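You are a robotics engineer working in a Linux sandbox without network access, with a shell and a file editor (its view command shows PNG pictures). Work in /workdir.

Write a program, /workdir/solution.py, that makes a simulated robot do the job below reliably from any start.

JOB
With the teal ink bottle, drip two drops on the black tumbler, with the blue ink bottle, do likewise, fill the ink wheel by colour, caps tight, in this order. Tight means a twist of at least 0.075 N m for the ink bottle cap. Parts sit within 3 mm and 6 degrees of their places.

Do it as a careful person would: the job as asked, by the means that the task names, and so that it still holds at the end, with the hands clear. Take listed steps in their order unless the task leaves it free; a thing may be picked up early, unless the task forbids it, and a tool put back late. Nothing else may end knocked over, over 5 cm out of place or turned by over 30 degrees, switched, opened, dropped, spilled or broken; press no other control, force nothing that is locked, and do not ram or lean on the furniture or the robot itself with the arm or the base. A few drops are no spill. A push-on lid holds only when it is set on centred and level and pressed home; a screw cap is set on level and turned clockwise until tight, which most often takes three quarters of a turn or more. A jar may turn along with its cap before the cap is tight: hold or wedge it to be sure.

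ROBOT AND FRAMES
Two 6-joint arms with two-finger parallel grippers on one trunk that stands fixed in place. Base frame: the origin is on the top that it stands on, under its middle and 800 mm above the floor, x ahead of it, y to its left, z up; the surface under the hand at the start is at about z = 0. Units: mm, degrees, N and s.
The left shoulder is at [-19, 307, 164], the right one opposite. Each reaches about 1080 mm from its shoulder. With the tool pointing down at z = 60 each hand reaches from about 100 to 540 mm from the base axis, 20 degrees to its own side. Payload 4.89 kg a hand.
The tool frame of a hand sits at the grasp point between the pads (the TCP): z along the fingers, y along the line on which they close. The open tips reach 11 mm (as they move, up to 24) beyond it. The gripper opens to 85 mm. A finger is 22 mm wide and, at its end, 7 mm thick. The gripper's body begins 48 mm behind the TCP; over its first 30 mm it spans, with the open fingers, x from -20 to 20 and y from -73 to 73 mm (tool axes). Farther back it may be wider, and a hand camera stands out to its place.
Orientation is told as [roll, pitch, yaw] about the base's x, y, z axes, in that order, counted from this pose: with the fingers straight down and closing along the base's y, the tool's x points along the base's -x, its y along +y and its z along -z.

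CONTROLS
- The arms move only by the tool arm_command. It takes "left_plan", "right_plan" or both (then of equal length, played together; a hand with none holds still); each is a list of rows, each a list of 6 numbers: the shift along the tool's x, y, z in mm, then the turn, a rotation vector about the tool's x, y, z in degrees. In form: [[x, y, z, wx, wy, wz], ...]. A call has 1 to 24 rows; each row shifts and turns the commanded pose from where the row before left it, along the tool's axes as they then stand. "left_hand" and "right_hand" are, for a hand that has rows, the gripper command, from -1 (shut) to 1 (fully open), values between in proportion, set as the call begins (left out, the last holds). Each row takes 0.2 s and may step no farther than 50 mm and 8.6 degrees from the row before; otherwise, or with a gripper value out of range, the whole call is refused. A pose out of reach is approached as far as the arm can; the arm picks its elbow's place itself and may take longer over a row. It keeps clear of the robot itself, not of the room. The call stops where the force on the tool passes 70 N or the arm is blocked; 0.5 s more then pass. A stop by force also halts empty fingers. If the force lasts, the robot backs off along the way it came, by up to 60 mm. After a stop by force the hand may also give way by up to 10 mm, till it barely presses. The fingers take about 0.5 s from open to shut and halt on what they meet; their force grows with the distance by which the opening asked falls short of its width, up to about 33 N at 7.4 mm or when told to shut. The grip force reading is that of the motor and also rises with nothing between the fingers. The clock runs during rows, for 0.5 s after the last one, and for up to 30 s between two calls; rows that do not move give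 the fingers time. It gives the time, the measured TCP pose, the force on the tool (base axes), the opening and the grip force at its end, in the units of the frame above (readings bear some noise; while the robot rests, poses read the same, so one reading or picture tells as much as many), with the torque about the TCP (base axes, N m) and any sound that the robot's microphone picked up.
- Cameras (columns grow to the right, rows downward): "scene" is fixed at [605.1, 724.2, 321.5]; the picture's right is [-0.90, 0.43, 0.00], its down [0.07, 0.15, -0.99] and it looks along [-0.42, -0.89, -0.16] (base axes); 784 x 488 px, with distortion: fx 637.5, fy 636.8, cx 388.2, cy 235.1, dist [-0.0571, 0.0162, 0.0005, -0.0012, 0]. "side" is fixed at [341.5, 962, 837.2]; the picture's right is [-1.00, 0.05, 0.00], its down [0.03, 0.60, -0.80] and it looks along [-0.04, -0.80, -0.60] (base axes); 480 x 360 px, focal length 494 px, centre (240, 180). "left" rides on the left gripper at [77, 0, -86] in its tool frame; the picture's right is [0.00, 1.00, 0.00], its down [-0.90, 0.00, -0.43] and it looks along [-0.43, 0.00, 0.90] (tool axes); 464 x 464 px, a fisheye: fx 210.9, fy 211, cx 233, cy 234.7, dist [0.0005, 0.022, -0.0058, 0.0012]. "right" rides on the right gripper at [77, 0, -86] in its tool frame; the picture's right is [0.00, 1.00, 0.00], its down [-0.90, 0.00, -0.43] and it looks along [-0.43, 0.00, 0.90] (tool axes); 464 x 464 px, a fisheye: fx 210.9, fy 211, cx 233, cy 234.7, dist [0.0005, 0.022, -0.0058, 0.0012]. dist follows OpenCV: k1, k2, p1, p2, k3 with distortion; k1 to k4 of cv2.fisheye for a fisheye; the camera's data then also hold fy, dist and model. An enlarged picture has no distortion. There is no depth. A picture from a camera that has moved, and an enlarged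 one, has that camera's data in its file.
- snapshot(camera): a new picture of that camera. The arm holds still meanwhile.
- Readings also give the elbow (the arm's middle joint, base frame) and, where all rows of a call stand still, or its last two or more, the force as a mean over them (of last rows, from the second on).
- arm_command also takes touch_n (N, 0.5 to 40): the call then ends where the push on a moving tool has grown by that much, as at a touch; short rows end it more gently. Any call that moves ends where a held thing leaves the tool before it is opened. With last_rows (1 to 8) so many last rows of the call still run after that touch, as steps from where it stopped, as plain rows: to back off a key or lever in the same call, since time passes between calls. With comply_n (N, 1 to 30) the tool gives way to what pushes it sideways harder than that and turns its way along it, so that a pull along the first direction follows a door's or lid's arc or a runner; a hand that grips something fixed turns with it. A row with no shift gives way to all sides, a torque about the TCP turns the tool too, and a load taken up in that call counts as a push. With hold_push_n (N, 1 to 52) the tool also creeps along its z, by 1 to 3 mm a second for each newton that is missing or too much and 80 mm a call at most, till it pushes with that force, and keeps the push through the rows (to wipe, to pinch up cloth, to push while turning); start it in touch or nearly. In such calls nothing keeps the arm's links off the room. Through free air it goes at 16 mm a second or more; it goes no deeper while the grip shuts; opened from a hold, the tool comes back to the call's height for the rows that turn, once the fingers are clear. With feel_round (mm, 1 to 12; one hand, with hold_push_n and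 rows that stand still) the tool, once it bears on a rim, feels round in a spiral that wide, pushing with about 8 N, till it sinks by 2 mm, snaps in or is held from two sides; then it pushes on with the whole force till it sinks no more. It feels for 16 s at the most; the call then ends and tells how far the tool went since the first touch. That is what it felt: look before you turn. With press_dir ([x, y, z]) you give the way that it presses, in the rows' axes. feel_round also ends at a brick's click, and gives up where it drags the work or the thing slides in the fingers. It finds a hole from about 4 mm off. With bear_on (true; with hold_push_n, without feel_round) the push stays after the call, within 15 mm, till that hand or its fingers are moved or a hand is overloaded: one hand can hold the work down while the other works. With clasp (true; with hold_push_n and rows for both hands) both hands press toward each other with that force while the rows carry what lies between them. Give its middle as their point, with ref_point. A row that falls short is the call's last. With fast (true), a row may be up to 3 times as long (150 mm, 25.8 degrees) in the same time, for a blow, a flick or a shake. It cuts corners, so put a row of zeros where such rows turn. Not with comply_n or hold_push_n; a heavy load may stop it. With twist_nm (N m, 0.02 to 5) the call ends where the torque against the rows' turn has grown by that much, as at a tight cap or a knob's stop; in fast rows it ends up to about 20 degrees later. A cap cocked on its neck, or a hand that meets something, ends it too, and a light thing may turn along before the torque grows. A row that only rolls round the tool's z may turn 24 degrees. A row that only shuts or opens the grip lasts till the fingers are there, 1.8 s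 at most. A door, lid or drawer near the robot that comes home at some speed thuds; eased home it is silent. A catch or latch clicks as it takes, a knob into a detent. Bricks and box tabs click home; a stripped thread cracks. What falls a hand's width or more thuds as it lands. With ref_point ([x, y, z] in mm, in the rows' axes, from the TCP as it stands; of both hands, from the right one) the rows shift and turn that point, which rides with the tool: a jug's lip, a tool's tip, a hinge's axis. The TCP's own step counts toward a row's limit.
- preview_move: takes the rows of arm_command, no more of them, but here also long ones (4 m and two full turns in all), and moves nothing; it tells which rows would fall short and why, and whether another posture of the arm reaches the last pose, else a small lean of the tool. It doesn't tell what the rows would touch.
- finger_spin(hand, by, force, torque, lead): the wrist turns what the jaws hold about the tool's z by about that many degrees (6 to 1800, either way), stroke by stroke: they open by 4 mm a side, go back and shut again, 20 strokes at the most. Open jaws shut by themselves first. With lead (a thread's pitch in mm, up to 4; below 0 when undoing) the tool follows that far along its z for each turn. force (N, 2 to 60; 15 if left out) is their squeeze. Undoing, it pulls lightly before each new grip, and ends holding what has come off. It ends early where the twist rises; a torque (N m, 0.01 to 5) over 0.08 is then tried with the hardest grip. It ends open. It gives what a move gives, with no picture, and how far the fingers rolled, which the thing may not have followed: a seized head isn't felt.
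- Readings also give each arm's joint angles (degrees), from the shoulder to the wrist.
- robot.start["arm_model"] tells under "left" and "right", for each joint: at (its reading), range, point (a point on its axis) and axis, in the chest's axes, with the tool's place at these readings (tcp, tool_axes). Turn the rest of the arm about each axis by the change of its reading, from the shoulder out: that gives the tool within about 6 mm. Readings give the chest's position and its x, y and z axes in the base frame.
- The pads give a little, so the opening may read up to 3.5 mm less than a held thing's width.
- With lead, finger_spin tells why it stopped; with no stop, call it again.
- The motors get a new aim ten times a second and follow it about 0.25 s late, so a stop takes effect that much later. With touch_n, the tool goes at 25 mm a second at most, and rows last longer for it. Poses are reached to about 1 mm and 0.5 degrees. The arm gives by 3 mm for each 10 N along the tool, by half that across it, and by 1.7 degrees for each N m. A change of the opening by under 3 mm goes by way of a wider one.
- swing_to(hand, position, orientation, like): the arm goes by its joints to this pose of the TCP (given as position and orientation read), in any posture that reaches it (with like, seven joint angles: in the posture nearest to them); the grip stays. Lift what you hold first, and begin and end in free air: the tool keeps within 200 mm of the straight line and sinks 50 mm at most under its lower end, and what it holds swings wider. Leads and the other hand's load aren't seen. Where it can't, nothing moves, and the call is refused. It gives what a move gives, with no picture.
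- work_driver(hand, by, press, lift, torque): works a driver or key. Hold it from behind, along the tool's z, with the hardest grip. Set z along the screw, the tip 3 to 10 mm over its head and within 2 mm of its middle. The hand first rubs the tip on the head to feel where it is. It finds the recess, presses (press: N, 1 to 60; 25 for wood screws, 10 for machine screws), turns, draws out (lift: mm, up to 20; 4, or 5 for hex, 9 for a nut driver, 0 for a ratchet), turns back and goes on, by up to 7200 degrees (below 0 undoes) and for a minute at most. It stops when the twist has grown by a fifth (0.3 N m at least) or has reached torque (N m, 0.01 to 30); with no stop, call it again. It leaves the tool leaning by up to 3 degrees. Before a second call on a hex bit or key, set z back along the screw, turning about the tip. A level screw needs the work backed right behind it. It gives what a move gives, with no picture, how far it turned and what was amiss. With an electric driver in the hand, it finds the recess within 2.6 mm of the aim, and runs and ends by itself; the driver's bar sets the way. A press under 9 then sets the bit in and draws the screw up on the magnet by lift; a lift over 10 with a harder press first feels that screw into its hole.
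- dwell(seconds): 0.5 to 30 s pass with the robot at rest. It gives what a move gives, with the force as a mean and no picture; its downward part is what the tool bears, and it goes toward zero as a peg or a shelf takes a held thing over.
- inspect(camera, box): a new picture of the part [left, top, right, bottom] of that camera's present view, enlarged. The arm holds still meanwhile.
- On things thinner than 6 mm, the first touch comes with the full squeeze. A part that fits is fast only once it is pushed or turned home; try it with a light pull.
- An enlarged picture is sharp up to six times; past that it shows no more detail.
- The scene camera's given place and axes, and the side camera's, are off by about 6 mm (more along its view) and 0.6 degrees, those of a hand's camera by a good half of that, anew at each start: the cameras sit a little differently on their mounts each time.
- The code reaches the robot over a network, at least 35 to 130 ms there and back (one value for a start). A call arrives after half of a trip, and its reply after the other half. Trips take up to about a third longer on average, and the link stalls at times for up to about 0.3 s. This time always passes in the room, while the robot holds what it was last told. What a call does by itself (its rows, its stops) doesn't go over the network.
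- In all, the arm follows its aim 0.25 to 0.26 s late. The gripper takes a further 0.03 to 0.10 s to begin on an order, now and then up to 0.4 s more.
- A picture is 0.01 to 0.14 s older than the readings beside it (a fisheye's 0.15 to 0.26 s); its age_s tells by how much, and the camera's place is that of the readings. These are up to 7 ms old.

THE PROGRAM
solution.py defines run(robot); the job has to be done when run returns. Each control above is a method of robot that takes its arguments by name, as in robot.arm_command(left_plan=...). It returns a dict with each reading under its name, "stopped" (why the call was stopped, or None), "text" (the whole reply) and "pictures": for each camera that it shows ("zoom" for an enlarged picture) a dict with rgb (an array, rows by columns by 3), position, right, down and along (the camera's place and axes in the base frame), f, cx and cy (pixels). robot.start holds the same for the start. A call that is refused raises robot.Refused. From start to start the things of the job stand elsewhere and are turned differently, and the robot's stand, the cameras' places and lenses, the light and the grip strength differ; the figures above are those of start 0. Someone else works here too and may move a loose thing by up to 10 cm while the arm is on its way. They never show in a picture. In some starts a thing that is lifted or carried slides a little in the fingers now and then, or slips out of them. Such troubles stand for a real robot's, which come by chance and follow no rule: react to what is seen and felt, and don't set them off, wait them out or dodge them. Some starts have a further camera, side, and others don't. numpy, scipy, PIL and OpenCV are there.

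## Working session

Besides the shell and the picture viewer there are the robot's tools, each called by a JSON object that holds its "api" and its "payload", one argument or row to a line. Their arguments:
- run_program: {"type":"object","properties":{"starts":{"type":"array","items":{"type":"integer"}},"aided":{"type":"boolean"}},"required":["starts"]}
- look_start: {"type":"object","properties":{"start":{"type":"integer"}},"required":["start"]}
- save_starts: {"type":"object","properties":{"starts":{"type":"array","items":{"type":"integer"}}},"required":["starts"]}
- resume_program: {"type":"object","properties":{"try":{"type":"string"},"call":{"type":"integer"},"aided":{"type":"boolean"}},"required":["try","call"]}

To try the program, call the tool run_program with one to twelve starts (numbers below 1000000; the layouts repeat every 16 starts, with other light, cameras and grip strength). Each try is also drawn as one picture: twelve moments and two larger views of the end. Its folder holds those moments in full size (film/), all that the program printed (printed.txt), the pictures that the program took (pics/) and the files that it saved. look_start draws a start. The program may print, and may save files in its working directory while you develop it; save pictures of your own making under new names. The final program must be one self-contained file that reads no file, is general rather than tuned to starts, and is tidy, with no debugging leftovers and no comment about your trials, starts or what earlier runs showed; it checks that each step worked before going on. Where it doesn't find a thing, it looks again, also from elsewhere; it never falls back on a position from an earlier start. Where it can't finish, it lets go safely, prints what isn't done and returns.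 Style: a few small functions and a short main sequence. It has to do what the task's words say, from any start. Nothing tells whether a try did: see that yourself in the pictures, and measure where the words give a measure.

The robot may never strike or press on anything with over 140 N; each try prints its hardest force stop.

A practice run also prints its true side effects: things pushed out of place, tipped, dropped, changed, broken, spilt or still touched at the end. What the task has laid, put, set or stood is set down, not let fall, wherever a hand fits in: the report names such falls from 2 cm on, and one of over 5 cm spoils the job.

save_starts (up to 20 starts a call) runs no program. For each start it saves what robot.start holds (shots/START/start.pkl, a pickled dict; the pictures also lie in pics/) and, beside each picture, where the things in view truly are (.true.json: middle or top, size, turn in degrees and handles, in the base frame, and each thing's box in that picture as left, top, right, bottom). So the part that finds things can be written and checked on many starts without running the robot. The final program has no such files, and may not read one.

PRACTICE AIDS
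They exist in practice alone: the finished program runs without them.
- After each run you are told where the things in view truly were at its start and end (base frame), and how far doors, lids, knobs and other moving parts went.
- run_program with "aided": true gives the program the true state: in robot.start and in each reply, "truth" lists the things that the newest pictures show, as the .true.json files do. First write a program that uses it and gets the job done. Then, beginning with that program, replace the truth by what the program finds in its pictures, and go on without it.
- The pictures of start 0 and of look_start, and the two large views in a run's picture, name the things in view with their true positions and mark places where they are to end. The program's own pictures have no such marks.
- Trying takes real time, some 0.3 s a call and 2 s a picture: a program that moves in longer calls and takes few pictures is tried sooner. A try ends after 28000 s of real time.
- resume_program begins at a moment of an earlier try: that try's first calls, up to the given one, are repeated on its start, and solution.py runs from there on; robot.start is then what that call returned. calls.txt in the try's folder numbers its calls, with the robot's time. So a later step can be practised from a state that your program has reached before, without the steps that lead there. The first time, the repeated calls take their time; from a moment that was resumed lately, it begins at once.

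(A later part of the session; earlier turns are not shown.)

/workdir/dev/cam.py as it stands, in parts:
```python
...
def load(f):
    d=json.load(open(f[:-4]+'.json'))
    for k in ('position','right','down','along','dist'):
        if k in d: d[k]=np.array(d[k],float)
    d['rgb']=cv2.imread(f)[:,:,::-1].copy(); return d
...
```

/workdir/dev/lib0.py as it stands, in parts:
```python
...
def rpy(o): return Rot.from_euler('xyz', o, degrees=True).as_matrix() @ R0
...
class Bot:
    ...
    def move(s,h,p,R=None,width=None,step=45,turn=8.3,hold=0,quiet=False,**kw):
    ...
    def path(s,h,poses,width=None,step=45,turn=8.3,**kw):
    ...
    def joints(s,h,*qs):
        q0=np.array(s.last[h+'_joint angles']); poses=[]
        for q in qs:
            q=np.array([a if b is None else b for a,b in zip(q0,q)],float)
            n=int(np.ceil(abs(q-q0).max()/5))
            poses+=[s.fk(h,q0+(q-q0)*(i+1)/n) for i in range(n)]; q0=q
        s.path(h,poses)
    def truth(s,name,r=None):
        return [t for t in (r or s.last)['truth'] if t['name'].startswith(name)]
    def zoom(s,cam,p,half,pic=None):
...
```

{"api": "resume_program", "payload": {
  "try": "016_start2",
  "call": 34,
  "aided": true
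}}

```text
start 2: the program ran to its end; ended at 75 s after 22 calls; force stops 0; side effects: ink teal is still touched; ink teal/cap is still touched; picture: runs/017_start2/film.png
truly, at the start (base frame, mm): teal ink bottle middle [223.0, -201.0, 43.0], turned -82.0 degrees; black tumbler middle [350.0, 135.0, 96.0], turned 0.0 degrees; blue ink bottle middle [211.0, -258.0, 43.0], turned -70.0 degrees; red ink bottle middle [275.0, -173.0, 43.0], turned 78.0 degrees; orange ink bottle middle [363.0, -347.0, 43.0], turned -89.0 degrees; yellow ink bottle middle [297.0, -229.0, 43.0], turned -81.0 degrees; green ink bottle middle [283.0, -277.0, 43.0], turned -88.0 degrees; purple ink bottle middle [184.0, -313.0, 43.0], turned -62.0 degrees; pink ink bottle middle [234.0, -380.0, 43.0], turned 95.0 degrees; white ink bottle middle [187.0, -99.0, 43.0], turned -85.0 degrees; ink bottle cap middle [180.0, -166.0, 17.0], turned -101.0 degrees; ink bottle cap middle [162.0, -233.0, 17.0], turned -90.0 degrees; ink bottle cap middle [299.0, -397.0, 73.0], turned -106.0 degrees; ink bottle cap middle [234.0, -380.0, 73.0], turned 95.0 degrees; ink bottle cap middle [363.0, -347.0, 73.0], turned -89.0 degrees; turner arm middle [350.0, 245.0, 96.0], turned 0.0 degrees
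truly, at the end (base frame, mm): teal ink bottle middle [338.0, -72.0, 43.0], turned 33.0 degrees; black tumbler middle [350.0, 135.0, 96.0], turned 0.0 degrees; blue ink bottle middle [211.0, -258.0, 43.0], turned -70.0 degrees; red ink bottle middle [275.0, -173.0, 43.0], turned 78.0 degrees; orange ink bottle middle [363.0, -347.0, 43.0], turned -89.0 degrees; yellow ink bottle middle [297.0, -229.0, 43.0], turned -81.0 degrees; green ink bottle middle [283.0, -277.0, 43.0], turned -88.0 degrees; purple ink bottle middle [184.0, -313.0, 43.0], turned -62.0 degrees; pink ink bottle middle [234.0, -380.0, 43.0], turned 95.0 degrees; white ink bottle middle [187.0, -99.0, 43.0], turned -85.0 degrees; ink bottle cap middle [338.0, -71.0, 73.0], turned 144.0 degrees; ink bottle cap middle [162.0, -233.0, 17.0], turned -90.0 degrees; ink bottle cap middle [275.0, -173.0, 73.0], turned 78.0 degrees; ink bottle cap middle [187.0, -99.0, 73.0], turned -85.0 degrees; ink bottle cap middle [297.0, -229.0, 73.0], turned -81.0 degrees; ink wheel middle [416.0, -200.0, 13.0], turned -90.0 degrees
, 27.9] M [0.1, 0.13, -0.01] w 20.8 g 40.1 q7 121.5  {}
     [([332.0, -55.0, 43.0], 136.0, 0), ([332.0, -55.0, 74.0], -32.0, 0)] 192.0
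left t 59.3 aim None at [331.4, -57.6, 74.2] [0.0, 0.2, 40.0] F [-5.5, 3.2, 30.3] M [0.2, 0.19, 0.0] w 20.8 g 39.5 q7 86.2  {}
     [([333.0, -56.0, 43.0], 133.0, 1), ([334.0, -56.0, 73.0], -67.0, 1)] 160.0
left t 62.1 aim None at [331.9, -57.3, 73.9] [0.1, -0.1, 5.1] F [-1.9, 4.5, 30.3] M [0.21, 0.06, 0.04] w 20.8 g 39.7 q7 51.4  {}
     [([335.0, -57.0, 43.0], 129.0, 1), ([335.0, -57.0, 73.0], -102.0, 1)] 129.0
left t 65.5 aim None at [333.5, -58.1, 74.2] [-0.4, -0.6, -22.9] F [0.2, -0.3, 4.6] M [0.0, 0.01, 0.01] w 20.8 g 39.8 q7 23.2 STOP stopped in row 7 (left hand): the torque grew by the amount asked; the commanded pose is now the measured one {}
     [([336.0, -59.0, 43.0], 116.0, 0), ([336.0, -59.0, 73.0], -130.0, 0)] 114.0
left t 67.1 aim None at [335.1, -59.8, 74.1] [-0.3, -1.0, -38.3] F [1.0, -1.6, 4.3] M [-0.03, -0.04, 0.02] w 20.8 g 40.1 q7 7.8 STOP stopped in row 4 (left hand): the torque grew by the amount asked; the commanded pose is now the measured one {}
     [([338.0, -62.0, 43.0], 102.0, 1), ([337.0, -62.0, 73.0], -146.0, 1)] 112.0
left t 68.9 aim None at [336.0, -62.0, 73.9] [-0.1, -1.4, -55.4] F [0.4, -0.4, 4.7] M [0.0, 0.0, 0.02] w 20.8 g 39.7 q7 -9.3 STOP stopped in row 4 (left hand): the torque grew by the amount asked; the commanded pose is now the measured one {}
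     [([338.0, -65.0, 43.0], 85.0, 1), ([338.0, -65.0, 73.0], -163.0, 1)] 112.0
left t 71.2 aim None at [337.4, -64.5, 74.0] [0.2, -1.7, -76.2] F [0.1, -0.1, 6.5] M [0.0, 0.0, 0.01] w 20.8 g 40.1 q7 -30.2 STOP stopped in row 5 (left hand): the torque grew by the amount asked; the commanded pose is now the measured one {}
     [([338.0, -68.0, 43.0], 65.0, 1), ([338.0, -68.0, 73.0], 176.0, 1)] 111.0
left t 73.0 aim None at [338.1, -65.9, 74.0] [0.7, -2.1, -93.6] F [-0.1, 0.4, 5.6] M [-0.01, 0.01, 0.01] w 20.8 g 40.1 q7 -47.6 STOP stopped in row 4 (left hand): the torque grew by the amount asked; the commanded pose is now the measured one {}
     [([338.0, -70.0, 43.0], 47.0, 1), ([338.0, -69.0, 73.0], 159.0, 1)] 112.0
left t 74.5 aim None at [338.7, -68.3, 73.9] [1.1, -2.2, -108.1] F [0.2, -1.7, 6.5] M [-0.03, 0.04, 0.0] w 20.8 g 39.3 q7 -62.2 STOP stopped in row 4 (left hand): the torque grew by the amount asked; the commanded pose is now the measured one {}
     [([338.0, -72.0, 43.0], 33.0, 1), ([338.0, -71.0, 73.0], 144.0, 1)] 111.0
```

```bash
cd /workdir; cat $(ls -d runs/* | tail -1)/printed.txt | head -8
```

```text
left t 54.5 aim [330.7 -56.1  82. ] at [331.0, -56.8, 82.6] [0.0, 0.2, 110.0] F [0.3, 0.3, -0.8] M [0.02, 0.0, 0.0] w 21.4 g 39.1 q7 156.2  {}
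left t 57.3 aim None at [331.4, -57.9, 76.7] [-0.2, 0.2, 75.2] F [-2.7, 0.8, 27.9] M [0.1, 0.13, -0.01] w 20.8 g 40.1 q7 121.5  {}
     [([332.0, -55.0, 43.0], 136.0, 0), ([332.0, -55.0, 74.0], -32.0, 0)] 192.0
left t 59.3 aim None at [331.4, -57.6, 74.2] [0.0, 0.2, 40.0] F [-5.5, 3.2, 30.3] M [0.2, 0.19, 0.0] w 20.8 g 39.5 q7 86.2  {}
     [([333.0, -56.0, 43.0], 133.0, 1), ([334.0, -56.0, 73.0], -67.0, 1)] 160.0
left t 62.1 aim None at [331.9, -57.3, 73.9] [0.1, -0.1, 5.1] F [-1.9, 4.5, 30.3] M [0.21, 0.06, 0.04] w 20.8 g 39.7 q7 51.4  {}
     [([335.0, -57.0, 43.0], 129.0, 1), ([335.0, -57.0, 73.0], -102.0, 1)] 129.0
left t 65.5 aim None at [333.5, -58.1, 74.2] [-0.4, -0.6, -22.9] F [0.2, -0.3, 4.6] M [0.0, 0.01, 0.01] w 20.8 g 39.8 q7 23.2 STOP stopped in row 7 (left hand): the torque grew by the amount asked; the commanded pose is now the measured one {}
```

```bash
cd /workdir; ls; ls dev runs shots; cat dev/lib0.py
```

```text
dev
pics
runs
shots
solution.py
start0
view
dev:
cam.py
cams2.py
kin.py
last.sh
lib0.py
mont.py
summ.py
summ2.py

runs:
002_start2
003_start2
005_start2
006_start2
007_start2
008_start2
009_start2
010_start2
011_start2
012_start2
013_start2
014_start2
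015_start2
016_start2
017_start2

shots:
0
1
10
1000
1001
1002
1003
11
12
13
14
15
16
18
2
23
28
3
31
39
4
44
5
6
60
7
8
9
import numpy as np, cv2, pickle, json
from scipy.spatial.transform import Rotation as Rot
R0 = np.diag([-1.0, 1.0, -1.0])
def rpy(o): return Rot.from_euler('xyz', o, degrees=True).as_matrix() @ R0
def to_rpy(R): return Rot.from_matrix(R @ R0).as_euler('xyz', degrees=True)
def rot(axis, deg):
    a=np.asarray(axis,float); return Rot.from_rotvec(a/np.linalg.norm(a)*np.radians(deg)).as_matrix()
Z=np.array([0,0,1.0])
class Bot:
    def __init__(s, robot):
        s.r=robot; s.last=robot.start
        s.cmd={h:s.pose(h) for h in ('left','right')}
    def pose(s,h): return np.array(s.last[h+'_position'],float), rpy(s.last[h+'_orientation'])
    def rows(s,a,b,step=45,turn=8.3):
        p0,R0_=a; p1,R1=b
        w=Rot.from_matrix(R0_.T@R1).as_rotvec(degrees=True)
        n=int(max(1,np.ceil(np.linalg.norm(p1-p0)/step),np.ceil(np.linalg.norm(w)/turn)))
        out=[];R=R0_
        dR=Rot.from_rotvec(w/n,degrees=True).as_matrix()
        for i in range(n):
            out.append([float(v) for v in (*(R.T@(p1-p0)/n),*(w/n))]); R=R@dR
        return out
    def move(s,h,p,R=None,width=None,step=45,turn=8.3,hold=0,quiet=False,**kw):
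        p=np.array(p,float); R=s.cmd[h][1] if R is None else R
        rows=s.rows(s.cmd[h],(p,R),step,turn)+[[0.0]*6]*hold
        for i in range(0,len(rows),24):
            a={h+'_plan':rows[i:i+24]}
            if width is not None: a[h+'_hand']=float(np.clip(width/42.5-1,-1,1))
            s.last=s.r.arm_command(**a,**kw)
            if s.last['stopped']: break
        s.cmd[h]=s.pose(h) if s.last['stopped'] else (p,R)
        if not quiet: s.show(h,p)
        return s.last
    def show(s,h,p=None):
        l=s.last
        print(h,'t',l['time_s'],'aim',None if p is None else np.round(p,1),'at',l[h+'_position'],l[h+'_orientation'],'F',l[h+'_force'],'M',l[h+'_moment'],'w',l[h+'_width'],'g',l[h+'_grip_force'],'q7',l[h+'_joint angles'][6],'STOP '+str(l['stopped'])[:110] if l['stopped'] else '', {k:v for k,v in l.items() if not k.startswith(('left','right','chest','stopped in')) and k not in ('text','pictures','truth','stopped','time_s','arm_model')})
    def grip(s,h,w,hold=1,**kw):
        return s.move(h,*s.cmd[h],width=w,hold=hold-1,**kw)
    def fk(s,h,q):
        m=MODEL[h]
        p=np.array(m['tcp'],float); R=np.array(m['tool_axes'],float).T
        for j in (6,5,4,3,1,0):
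            T=rot(m['axis'][j],q[j]-m['at'][j]); c=np.array(m['point'][j])
            p=T@(p-c)+c; R=T@R
        return p+[0,0,164],Rot.from_matrix(R).as_matrix()
    def path(s,h,poses,width=None,step=45,turn=8.3,**kw):
        rows=[];a=s.cmd[h]
        for b in poses:
            b=(np.array(b[0],float),b[1]); rows+=s.rows(a,b,step,turn);a=b
        for i in range(0,len(rows),24):
            k={h+'_plan':rows[i:i+24]}
            if width is not None: k[h+'_hand']=float(np.clip(width/42.5-1,-1,1))
            s.last=s.r.arm_command(**k,**kw)
            if s.last['stopped']: break
        s.cmd[h]=s.pose(h) if s.last['stopped'] else a
        s.show(h,a[0])
    def joints(s,h,*qs):
        q0=np.array(s.last[h+'_joint angles']); poses=[]
        for q in qs:
            q=np.array([a if b is None else b for a,b in zip(q0,q)],float)
            n=int(np.ceil(abs(q-q0).max()/5))
            poses+=[s.fk(h,q0+(q-q0)*(i+1)/n) for i in range(n)]; q0=q
        s.path(h,poses)
    def truth(s,name,r=None):
        return [t for t in (r or s.last)['truth'] if t['name'].startswith(name)]
    def zoom(s,cam,p,half,pic=None):
        if cam in ('left','right'):
            c,R=s.pose(cam)
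            pic=dict(position=c+R@[77,0,-86],right=R@[0,1,0],down=R@[-.903,0,-.43],along=R@[-.43,0,.903],f=210.9,cx=233,cy=234.7,model='fisheye')
        else: pic=CAMS[cam]
        d=np.array(p)-pic['position']; x,y,z=d@pic['right'],d@pic['down'],d@pic['along']
        if pic.get('model')=='fisheye':
            r=np.hypot(x,y); th=np.arctan2(r,z); x,y=x/r*th,y/r*th
        else: x,y=x/z,y/z
        u,v=pic['cx']+pic['f']*x,pic['cy']+pic['f']*y; h=half/np.linalg.norm(d)*pic['f']
        return s.r.inspect(camera=cam,box=[max(0,int(u-h)),max(0,int(v-h)),int(u+h),int(v+h)])
CAMS={}
MODEL= {'left': {'at': [34.92, 28.71, 0.0, 61.97, 90.68, 90.0, 34.91], 'range': [[-170.0, 170.0], [-95.0, 112.0], [0.0, 0.0], [2.0, 164.0], [-66.0, 273.0], [-170.0, 170.0], [-175.0, 175.0]], 'point': [[60.0, 420.0, 0.0], [-19.0, 306.8, 0.0], [-19.0, 306.8, 0.0], [223.4, 297.4, 372.8], [544.8, 73.0, 368.2], [472.1, -31.1, 368.2], [554.1, -88.4, 268.2]], 'axis': [[0.0, 0.0, -1.0], [0.5724, 0.82, 0.0], [0.0, 0.0, 0.0], [0.5724, 0.82, 0.0], [-0.5724, -0.82, 0.0], [0.82, -0.5724, 0.0], [0.0, 0.0001, 1.0]], 'slides': [False, False, False, False, False, False, False], 'tcp': [554.1, -88.4, 126.1], 'tool_axes': [[-1.0, 0.0002, 0.0], [0.0002, 1.0, -0.0001], [0.0, -0.0001, -1.0]]}, 'right': {'at': [-30.26, -18.49, 0.0, 105.3, 86.83, 89.98, -30.22], 'range': [[-170.0, 170.0], [-95.0, 112.0], [0.0, 0.0], [2.0, 164.0], [-66.0, 273.0], [-170.0, 170.0], [-175.0, 175.0]], 'point': [[60.0, -420.0, 0.0], [129.5, -300.8, 0.0], [129.5, -300.8, 0.0], [-52.9, -346.0, 403.1], [285.2, -543.2, 424.9], [349.1, -433.5, 424.9], [435.6, -483.9, 325.0]], 'axis': [[0.0, 0.0, 1.0], [0.5039, 0.8638, 0.0], [0.0, 0.0, 0.0], [0.5039, 0.8638, 0.0], [-0.5039, -0.8638, 0.0], [-0.8638, 0.5039, -0.0004], [0.0005, 0.0002, -1.0]], 'slides':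 [False, False, False, False, False, False, False], 'tcp': [435.7, -483.9, 182.9], 'tool_axes': [[-1.0, 0.0007, -0.0005], [0.0007, 1.0, 0.0002], [0.0005, 0.0002, -1.0]]}}
def aim(az,tilt,roll=0):
    return rot(Z,az)@rot([0,1,0],-tilt)@rpy([0,0,180])@rot(Z,roll)
```

```bash
cd /workdir; cat dev/cam.py dev/kin.py dev/mont.py dev/last.sh; cat solution.py | tail -60
```

```text
import numpy as np, cv2, json
def load(f):
    d=json.load(open(f[:-4]+'.json'))
    for k in ('position','right','down','along','dist'):
        if k in d: d[k]=np.array(d[k],float)
    d['rgb']=cv2.imread(f)[:,:,::-1].copy(); return d
def project(pic,P):
    d=np.asarray(P,float)-pic['position']; x,y,z=d@pic['right'],d@pic['down'],d@pic['along']
    if pic.get('model')=='fisheye':
        r=np.hypot(x,y)+1e-9; t=np.arctan2(r,z); k=pic['dist']
        s=t*(1+k[0]*t**2+k[1]*t**4+k[2]*t**6+k[3]*t**8)/r
    else: s=1/z
    return np.stack([pic['cx']+pic['f']*x*s,pic['cy']+pic.get('fy',pic['f'])*y*s],-1)
def plane(pic,o,u,v,nu,nv):
    a,b=np.meshgrid(np.arange(nu),np.arange(nv))
    m=project(pic,np.array(o)+a[...,None]*np.array(u)+b[...,None]*np.array(v)).astype(np.float32)
    return cv2.remap(pic['rgb'],m[...,0]-.5,m[...,1]-.5,cv2.INTER_CUBIC)
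import numpy as np
from scipy.spatial.transform import Rotation as Rot
from lib0 import MODEL, rpy, rot, to_rpy, Z
J=(0,1,3,4,5,6)
def fk_all(h,q):
    m=MODEL[h]
    P=np.array(m['point']+[m['tcp']],float); A=np.array(m['axis'],float); R=np.array(m['tool_axes'],float).T
    for j in J[::-1]:
        T=rot(m['axis'][j],q[j]-m['at'][j]); c=np.array(m['point'][j])
        P[j+1:]=(P[j+1:]-c)@T.T+c; A[j+1:]=A[j+1:]@T.T; R=T@R
    return P+[0,0,164],A,R
def ik(h,q,p,R):
    q=np.array(q,float)
    for it in range(50):
        P,A,Rc=fk_all(h,q)
        e=np.r_[(p-P[7])/200,Rot.from_matrix(R@Rc.T).as_rotvec()]
        if np.linalg.norm(e)<1e-4: break
        Jm=np.array([np.r_[np.cross(A[j],P[7]-P[j])/200,A[j]] for j in J]).T
        d=np.linalg.solve(Jm.T@Jm+1e-4*np.eye(6),Jm.T@e)
        d*=min(1,0.2/abs(d).max())
        q[list(J)]+=np.degrees(d)
    return q,np.linalg.norm(e)*200
def track(h,q,poses,verbose=True):
    P,A,R=fk_all(h,q); a=(P[7],R)
    for p,R1 in poses:
        p=np.array(p,float)
        w=Rot.from_matrix(a[1].T@R1).as_rotvec(); lo=np.full(7,1e9);hi=-lo; zmin=1e9;emax=0
        for t in np.linspace(0,1,21)[1:]:
            q,e=ik(h,q,a[0]+(p-a[0])*t,a[1]@Rot.from_rotvec(w*t).as_matrix())
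            lo=np.minimum(lo,q);hi=np.maximum(hi,q);P,A,_=fk_all(h,q);zmin=min(zmin,P[4,2],P[5,2]);emax=max(e,emax)
        a=(p,R1); rg=np.array(MODEL[h]['range'])
        bad=[j for j in J if lo[j]<rg[j,0] or hi[j]>rg[j,1]]
        if verbose: print(p.round(),'q',q.round(),'elbow',P[3].round(),'w1',P[4].round(),'w2',P[5].round(),'w3',(P[7]-242*R1[:,2]).round(),'zmin %.0f err %.1f'%(zmin,emax),'BAD' if bad else '',bad or '')
    return q
def aim(az,tilt,roll=0):
    "tool z leaning by tilt toward azimuth az, camera on the upper side for roll 0"
    return rot(Z,az)@rot([0,1,0],-tilt)@rpy([0,0,180])@rot(Z,roll)
import cv2,numpy as np,sys,glob
# usage: mont.py out cols size files...
out,cols,size=sys.argv[1],int(sys.argv[2]),int(sys.argv[3])
ims=[]
for f in sys.argv[4:]:
    i=cv2.imread(f); s=size/i.shape[1]
    i=cv2.resize(i,None,fx=s,fy=s,interpolation=cv2.INTER_CUBIC if s>1 else cv2.INTER_AREA)
    i=cv2.resize(i,(size,i.shape[0]))
    cv2.putText(i,f.split('/')[-3][:14]+'/'+f.split('/')[-1][:-4] if f.count('/')>1 else f,(3,12),0,0.4,(0,255,255),1)
    ims.append(i)
while len(ims)%cols: ims.append(np.zeros((1,size,3),np.uint8))
rows=[]
for k in range(0,len(ims),cols):
    h=max(i.shape[0] for i in ims[k:k+cols])
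    rows.append(np.hstack([np.pad(i,((0,h-i.shape[0]),(0,0),(0,0))) for i in ims[k:k+cols]]))
cv2.imwrite(out,np.vstack(rows))
#!/bin/bash
# montage of the newest run's pictures: last.sh cols size
d=$(ls -d /workdir/runs/* | tail -1)
python3 /workdir/dev/mont.py /workdir/view/a.png $1 $2 $(ls $d/pics/*.png | grep -v /000_ | tail -n +${3:-1} | head -${4:-999})
        l=s.last
        print(h,'t',l['time_s'],'aim',None if p is None else np.round(p,1),'at',l[h+'_position'],l[h+'_orientation'],'F',l[h+'_force'],'M',l[h+'_moment'],'w',l[h+'_width'],'g',l[h+'_grip_force'],'q7',l[h+'_joint angles'][6],'STOP '+str(l['stopped'])[:110] if l['stopped'] else '', {k:v for k,v in l.items() if not k.startswith(('left','right','chest','stopped in')) and k not in ('text','pictures','truth','stopped','time_s','arm_model')})
    def grip(s,h,w,hold=1,**kw):
        return s.move(h,*s.cmd[h],width=w,hold=hold-1,**kw)
    def fk(s,h,q):
        m=MODEL[h]
        p=np.array(m['tcp'],float); R=np.array(m['tool_axes'],float).T
        for j in (6,5,4,3,1,0):
            T=rot(m['axis'][j],q[j]-m['at'][j]); c=np.array(m['point'][j])
            p=T@(p-c)+c; R=T@R
        return p+[0,0,164],Rot.from_matrix(R).as_matrix()
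    def path(s,h,poses,width=None,step=45,turn=8.3,**kw):
        rows=[];a=s.cmd[h]
        for b in poses:
            b=(np.array(b[0],float),b[1]); rows+=s.rows(a,b,step,turn);a=b
        for i in range(0,len(rows),24):
            k={h+'_plan':rows[i:i+24]}
            if width is not None: k[h+'_hand']=float(np.clip(width/42.5-1,-1,1))
            s.last=s.r.arm_command(**k,**kw)
            if s.last['stopped']: break
        s.cmd[h]=s.pose(h) if s.last['stopped'] else a
        s.show(h,a[0])
    def joints(s,h,*qs):
        q0=np.array(s.last[h+'_joint angles']); poses=[]
        for q in qs:
            q=np.array([a if b is None else b for a,b in zip(q0,q)],float)
            n=int(np.ceil(abs(q-q0).max()/5))
            poses+=[s.fk(h,q0+(q-q0)*(i+1)/n) for i in range(n)]; q0=q
        s.path(h,poses)
    def truth(s,name,r=None):
        return [t for t in (r or s.last)['truth'] if t['name'].startswith(name)]
    def zoom(s,cam,p,half,pic=None):
        if cam in ('left','right'):
            c,R=s.pose(cam)
            pic=dict(position=c+R@[77,0,-86],right=R@[0,1,0],down=R@[-.903,0,-.43],along=R@[-.43,0,.903],f=210.9,cx=233,cy=234.7,model='fisheye')
        else: pic=CAMS[cam]
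        d=np.array(p)-pic['position']; x,y,z=d@pic['right'],d@pic['down'],d@pic['along']
        if pic.get('model')=='fisheye':
            r=np.hypot(x,y); th=np.arctan2(r,z); x,y=x/r*th,y/r*th
        else: x,y=x/z,y/z
        u,v=pic['cx']+pic['f']*x,pic['cy']+pic['f']*y; h=half/np.linalg.norm(d)*pic['f']
        return s.r.inspect(camera=cam,box=[max(0,int(u-h)),max(0,int(v-h)),int(u+h),int(v+h)])
CAMS={}
MODEL= {'left': {'at': [34.92, 28.71, 0.0, 61.97, 90.68, 90.0, 34.91], 'range': [[-170.0, 170.0], [-95.0, 112.0], [0.0, 0.0], [2.0, 164.0], [-66.0, 273.0], [-170.0, 170.0], [-175.0, 175.0]], 'point': [[60.0, 420.0, 0.0], [-19.0, 306.8, 0.0], [-19.0, 306.8, 0.0], [223.4, 297.4, 372.8], [544.8, 73.0, 368.2], [472.1, -31.1, 368.2], [554.1, -88.4, 268.2]], 'axis': [[0.0, 0.0, -1.0], [0.5724, 0.82, 0.0], [0.0, 0.0, 0.0], [0.5724, 0.82, 0.0], [-0.5724, -0.82, 0.0], [0.82, -0.5724, 0.0], [0.0, 0.0001, 1.0]], 'slides': [False, False, False, False, False, False, False], 'tcp': [554.1, -88.4, 126.1], 'tool_axes': [[-1.0, 0.0002, 0.0], [0.0002, 1.0, -0.0001], [0.0, -0.0001, -1.0]]}, 'right': {'at': [-30.26, -18.49, 0.0, 105.3, 86.83, 89.98, -30.22], 'range': [[-170.0, 170.0], [-95.0, 112.0], [0.0, 0.0], [2.0, 164.0], [-66.0, 273.0], [-170.0, 170.0], [-175.0, 175.0]], 'point': [[60.0, -420.0, 0.0], [129.5, -300.8, 0.0], [129.5, -300.8, 0.0], [-52.9, -346.0, 403.1], [285.2, -543.2, 424.9], [349.1, -433.5, 424.9], [435.6, -483.9, 325.0]], 'axis': [[0.0, 0.0, 1.0], [0.5039, 0.8638, 0.0], [0.0, 0.0, 0.0], [0.5039, 0.8638, 0.0], [-0.5039, -0.8638, 0.0], [-0.8638, 0.5039, -0.0004], [0.0005, 0.0002, -1.0]], 'slides': [False, False, False, False, False, False, False], 'tcp': [435.7, -483.9, 182.9], 'tool_axes': [[-1.0, 0.0007, -0.0005], [0.0007, 1.0, 0.0002], [0.0005, 0.0002, -1.0]]}}
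def aim(az,tilt,roll=0):
    return rot(Z,az)@rot([0,1,0],-tilt)@rpy([0,0,180])@rot(Z,roll)
CAMS.update( {'scene': {'position': [131.4, 983.9, 626.1], 'right': [-0.9975, -0.0712, 0.0], 'down': [-0.0289, 0.4052, -0.9138], 'along': [0.065, -0.9115, -0.4062], 'f': 637.5, 'cx': 388.2, 'cy': 235.1, 'fy': 636.8, 'dist': [-0.0571, 0.0162, 0.0005, -0.0012, 0.0], 'model': 'radial', 'age_s': 0.049}, 'side': {'position': [627.6, -294.3, 834.3], 'right': [0.3822, 0.9241, 0.0], 'down': [0.7847, -0.3245, -0.5281], 'along': [-0.488, 0.2018, -0.8492], 'f': 488.3, 'cx': 240.0, 'cy': 180.0, 'age_s': 0.043}} )
def tr(b,r):
    T=[t for t in r['truth'] if t['name'].startswith(('teal','ink bottle cap')) and t['centre'][0]>320 and t['centre'][1]>-260]
    print('    ',[(t['centre'],t['yaw'],t['tilt']) for t in T], (T[1]['yaw']-T[0]['yaw'])%360 if len(T)>1 else '')
def run(robot):
    b=Bot(robot)
    p,R=b.pose('left')
    b.move('left',p,R,width=32,hold=2,quiet=True)
    b.last=robot.arm_command(left_plan=[[0,0,0,0,0,-20]]*15); b.cmd['left']=b.pose('left')
    b.move('left',[330.7,-56.1,82],rpy([0,0,110]),quiet=True)
    b.grip('left',0)
    for i in range(9):
        b.last=robot.arm_command(left_plan=[[0]*6]*(4 if i==0 else 0)+[[0,0,0,0,0,5]]*7,hold_push_n=30,twist_nm=0.12,bear_on=True); b.show('left')
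        tr(b,b.zoom('side',[330,-56,70],50))
```

View /workdir/start0/pics/000_scene.png

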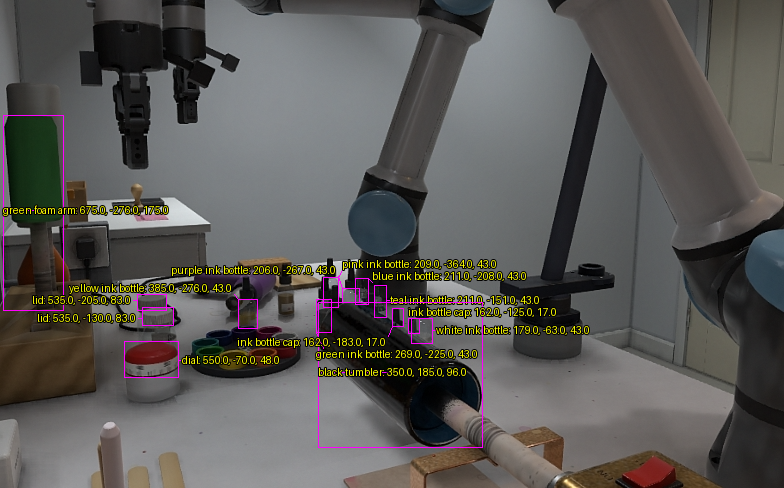

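View /workdir/start0/pics/000_left.png

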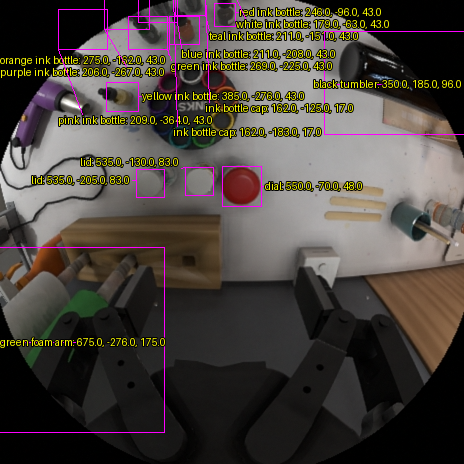

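```bash
cd /workdir; ls shots/2 shots/2/pics; python3 -c "
import json
d=json.load(open('shots/2/pics/000_side.true.json'))
for t in (d if isinstance(d,list) else d.get('things',d)): print(t)
"; cat dev/summ.py dev/summ2.py
```

```text
shots/2:
pics
start.pkl

shots/2/pics:
000_left.json
000_left.png
000_left.true.json
000_right.json
000_right.png
000_right.true.json
000_scene.json
000_scene.png
000_scene.true.json
000_side.json
000_side.png
000_side.true.json
{'name': 'teal ink bottle', 'centre': [223.0, -201.0, 43.0], 'size': [29.0, 29.0, 86.0], 'yaw': -82.0, 'tilt': 0, 'foot_top_z': [0.0, 86.0], 'box': [193, 207, 210, 236]}
{'name': 'black tumbler', 'centre': [350.0, 135.0, 96.0], 'size': [75.0, 75.0, 217.0], 'yaw': 0.0, 'tilt': 90, 'foot_top_z': [43.0, 148.0], 'box': [341, 161, 472, 241]}
{'name': 'blue ink bottle', 'centre': [211.0, -258.0, 43.0], 'size': [29.0, 29.0, 86.0], 'yaw': -70.0, 'tilt': 0, 'foot_top_z': [0.0, 86.0], 'box': [161, 212, 180, 240]}
{'name': 'red ink bottle', 'centre': [275.0, -173.0, 43.0], 'size': [29.0, 29.0, 86.0], 'yaw': 78.0, 'tilt': 0, 'foot_top_z': [0.0, 86.0], 'box': [218, 233, 235, 255]}
{'name': 'orange ink bottle', 'centre': [363.0, -347.0, 43.0], 'size': [29.0, 29.0, 86.0], 'yaw': -89.0, 'tilt': 0, 'foot_top_z': [0.0, 86.0], 'box': [137, 312, 158, 336]}
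{'name': 'yellow ink bottle', 'centre': [297.0, -229.0, 43.0], 'size': [29.0, 29.0, 86.0], 'yaw': -81.0, 'tilt': 0, 'foot_top_z': [0.0, 86.0], 'box': [192, 253, 210, 276]}
{'name': 'green ink bottle', 'centre': [283.0, -277.0, 43.0], 'size': [29.0, 29.0, 86.0], 'yaw': -88.0, 'tilt': 0, 'foot_top_z': [0.0, 86.0], 'box': [164, 256, 183, 278]}
{'name': 'purple ink bottle', 'centre': [184.0, -313.0, 43.0], 'size': [29.0, 29.0, 86.0], 'yaw': -62.0, 'tilt': 0, 'foot_top_z': [0.0, 86.0], 'box': [128, 215, 147, 239]}
{'name': 'pink ink bottle', 'centre': [234.0, -380.0, 43.0], 'size': [29.0, 29.0, 86.0], 'yaw': 95.0, 'tilt': 0, 'foot_top_z': [0.0, 86.0], 'box': [97, 253, 119, 276]}
{'name': 'white ink bottle', 'centre': [187.0, -99.0, 43.0], 'size': [29.0, 29.0, 86.0], 'yaw': -85.0, 'tilt': 0, 'foot_top_z': [0.0, 86.0], 'box': [238, 180, 253, 202]}
{'name': 'ink bottle cap', 'centre': [180.0, -166.0, 17.0], 'size': [22.0, 21.0, 34.0], 'yaw': -101.0, 'tilt': 0, 'foot_top_z': [0.0, 34.0], 'box': [206, 194, 217, 210]}
{'name': 'ink bottle cap', 'centre': [162.0, -233.0, 17.0], 'size': [22.0, 21.0, 34.0], 'yaw': -90.0, 'tilt': 0, 'foot_top_z': [0.0, 34.0], 'box': [170, 198, 182, 214]}
{'name': 'ink bottle cap', 'centre': [299.0, -397.0, 73.0], 'size': [22.0, 21.0, 34.0], 'yaw': -106.0, 'tilt': 0, 'foot_top_z': [56.0, 90.0], 'box': [95, 284, 111, 301]}
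{'name': 'ink bottle cap', 'centre': [234.0, -380.0, 73.0], 'size': [22.0, 21.0, 34.0], 'yaw': 95.0, 'tilt': 0, 'foot_top_z': [56.0, 90.0], 'box': [96, 245, 111, 262]}
{'name': 'ink bottle cap', 'centre': [363.0, -347.0, 73.0], 'size': [22.0, 21.0, 34.0], 'yaw': -89.0, 'tilt': 0, 'foot_top_z': [56.0, 90.0], 'box': [136, 308, 151, 325]}
{'name': 'turner arm', 'centre': [350.0, 245.0, 96.0], 'size': [65.0, 65.0, 334.0], 'yaw': 0.0, 'tilt': 90, 'foot_top_z': [50.0, 142.0], 'box': [466, 165, 480, 181]}
import json,glob,pickle,sys
import numpy as np
for s in range(16):
    d=pickle.load(open(f'shots/{s}/start.pkl','rb'))
    th={}
    for f in glob.glob(f'shots/{s}/pics/*.true.json'):
        for t in json.load(open(f))['things']:
            th[(t['name'],tuple(t['centre']))]=t
    print('START',s,d['left_position'],d['right_position'],d['chest position'],list(d['pictures']), d['pictures']['scene']['position'], d['arm_model']['left']['point'][0], d['arm_model']['right']['point'][0])
    for k in sorted(th):
        t=th[k]
        print('   ',t['name'],t['centre'],t.get('size'),t.get('yaw'),t.get('tilt'))
import json,glob,pickle,sys,os
import numpy as np
for s in sorted(map(int,os.listdir('shots')),key=lambda s:(s%16,s)):
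    d=pickle.load(open(f'shots/{s}/start.pkl','rb'))
    th={}
    for f in glob.glob(f'shots/{s}/pics/*.true.json'):
        for t in json.load(open(f))['things']:
            th[t['name']]=t
    print(s,s%16,d['left_position'],d['right_position'],d['right_joint angles'],len(d['pictures']),d['pictures']['scene']['position'],d['pictures']['left']['f'],th['pink ink bottle']['centre'],th['pink ink bottle']['tilt'],th['black tumbler']['centre'])
```

```bash
cd /workdir; cat > dev/e20.py <<'EOF'
def run(robot):
    b=Bot(robot)
    T={}
    def note(r):
        for t in r.get('truth',[]): T[(t['name'],tuple(t['centre']))]=t
    note(robot.start)
    b.move('left',[400,0,300],rpy([0,0,0]))
    q=b.last['right_joint angles']
    b.joints('right',[max(0,q[0])]+[None]*6,[10,-40,0,70,30,90,0],[60,-45,0,70,25,90,0])
    dy=b.truth('black',robot.start)[0]['centre'][1]-135
    for p,yaws in (([380,100,300],[0]),([330,-100,270],[0]),([330,-300,270],[0]),([330,-300,270],[-90,-179]),([330,-100,270],[-179]),([330,100,300],[-179])):
        for y in yaws: b.move('left',p,rpy([0,0,y]),hold=2,quiet=True)
        note(robot.snapshot(camera='left'))
    W=[t for t in T.values() if 'wheel' in t['name']]
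    print(W)
    w=np.array(W[0]['centre'] if W else [416,-200+dy,13],float)
    for y,z in ((-179,150),(-90,230),(0,150),(90,150)):
        b.move('left',[w[0],w[1],z],rpy([0,0,y]),hold=2) if y!=-179 else b.path('left',[([w[0],w[1],270],rpy([0,0,y])),([w[0],w[1],z],rpy([0,0,y])),([w[0],w[1],z],rpy([0,0,y])),([w[0],w[1],z],rpy([0,0,y]))])
        note(b.zoom('left',[w[0],w[1],26],90))
    b.move('left',[w[0],w[1],150],rpy([0,0,0]),quiet=True)
    b.move('left',[w[0],w[1],150],rpy([0,0,-90]),quiet=True)
    for k,t in sorted(T.items(),key=lambda k:k[0][1][1]):
        if t['name'].endswith('ink bottle') or (t['name']=='ink bottle cap' and t['centre'][2]<30 and t['tilt']<10):
            c=t['centre']
            b.move('left',[c[0],c[1],135],rpy([0,0,-135]),hold=2,width=40,quiet=True)
            print(t['name'],c,t['yaw'])
            b.zoom('left',[c[0],c[1],45],50)
    json.dump(list(T.values()),open('truth.json','w'))
EOF
cat dev/lib0.py dev/e20.py > solution.py
```

```text
(no output)
```

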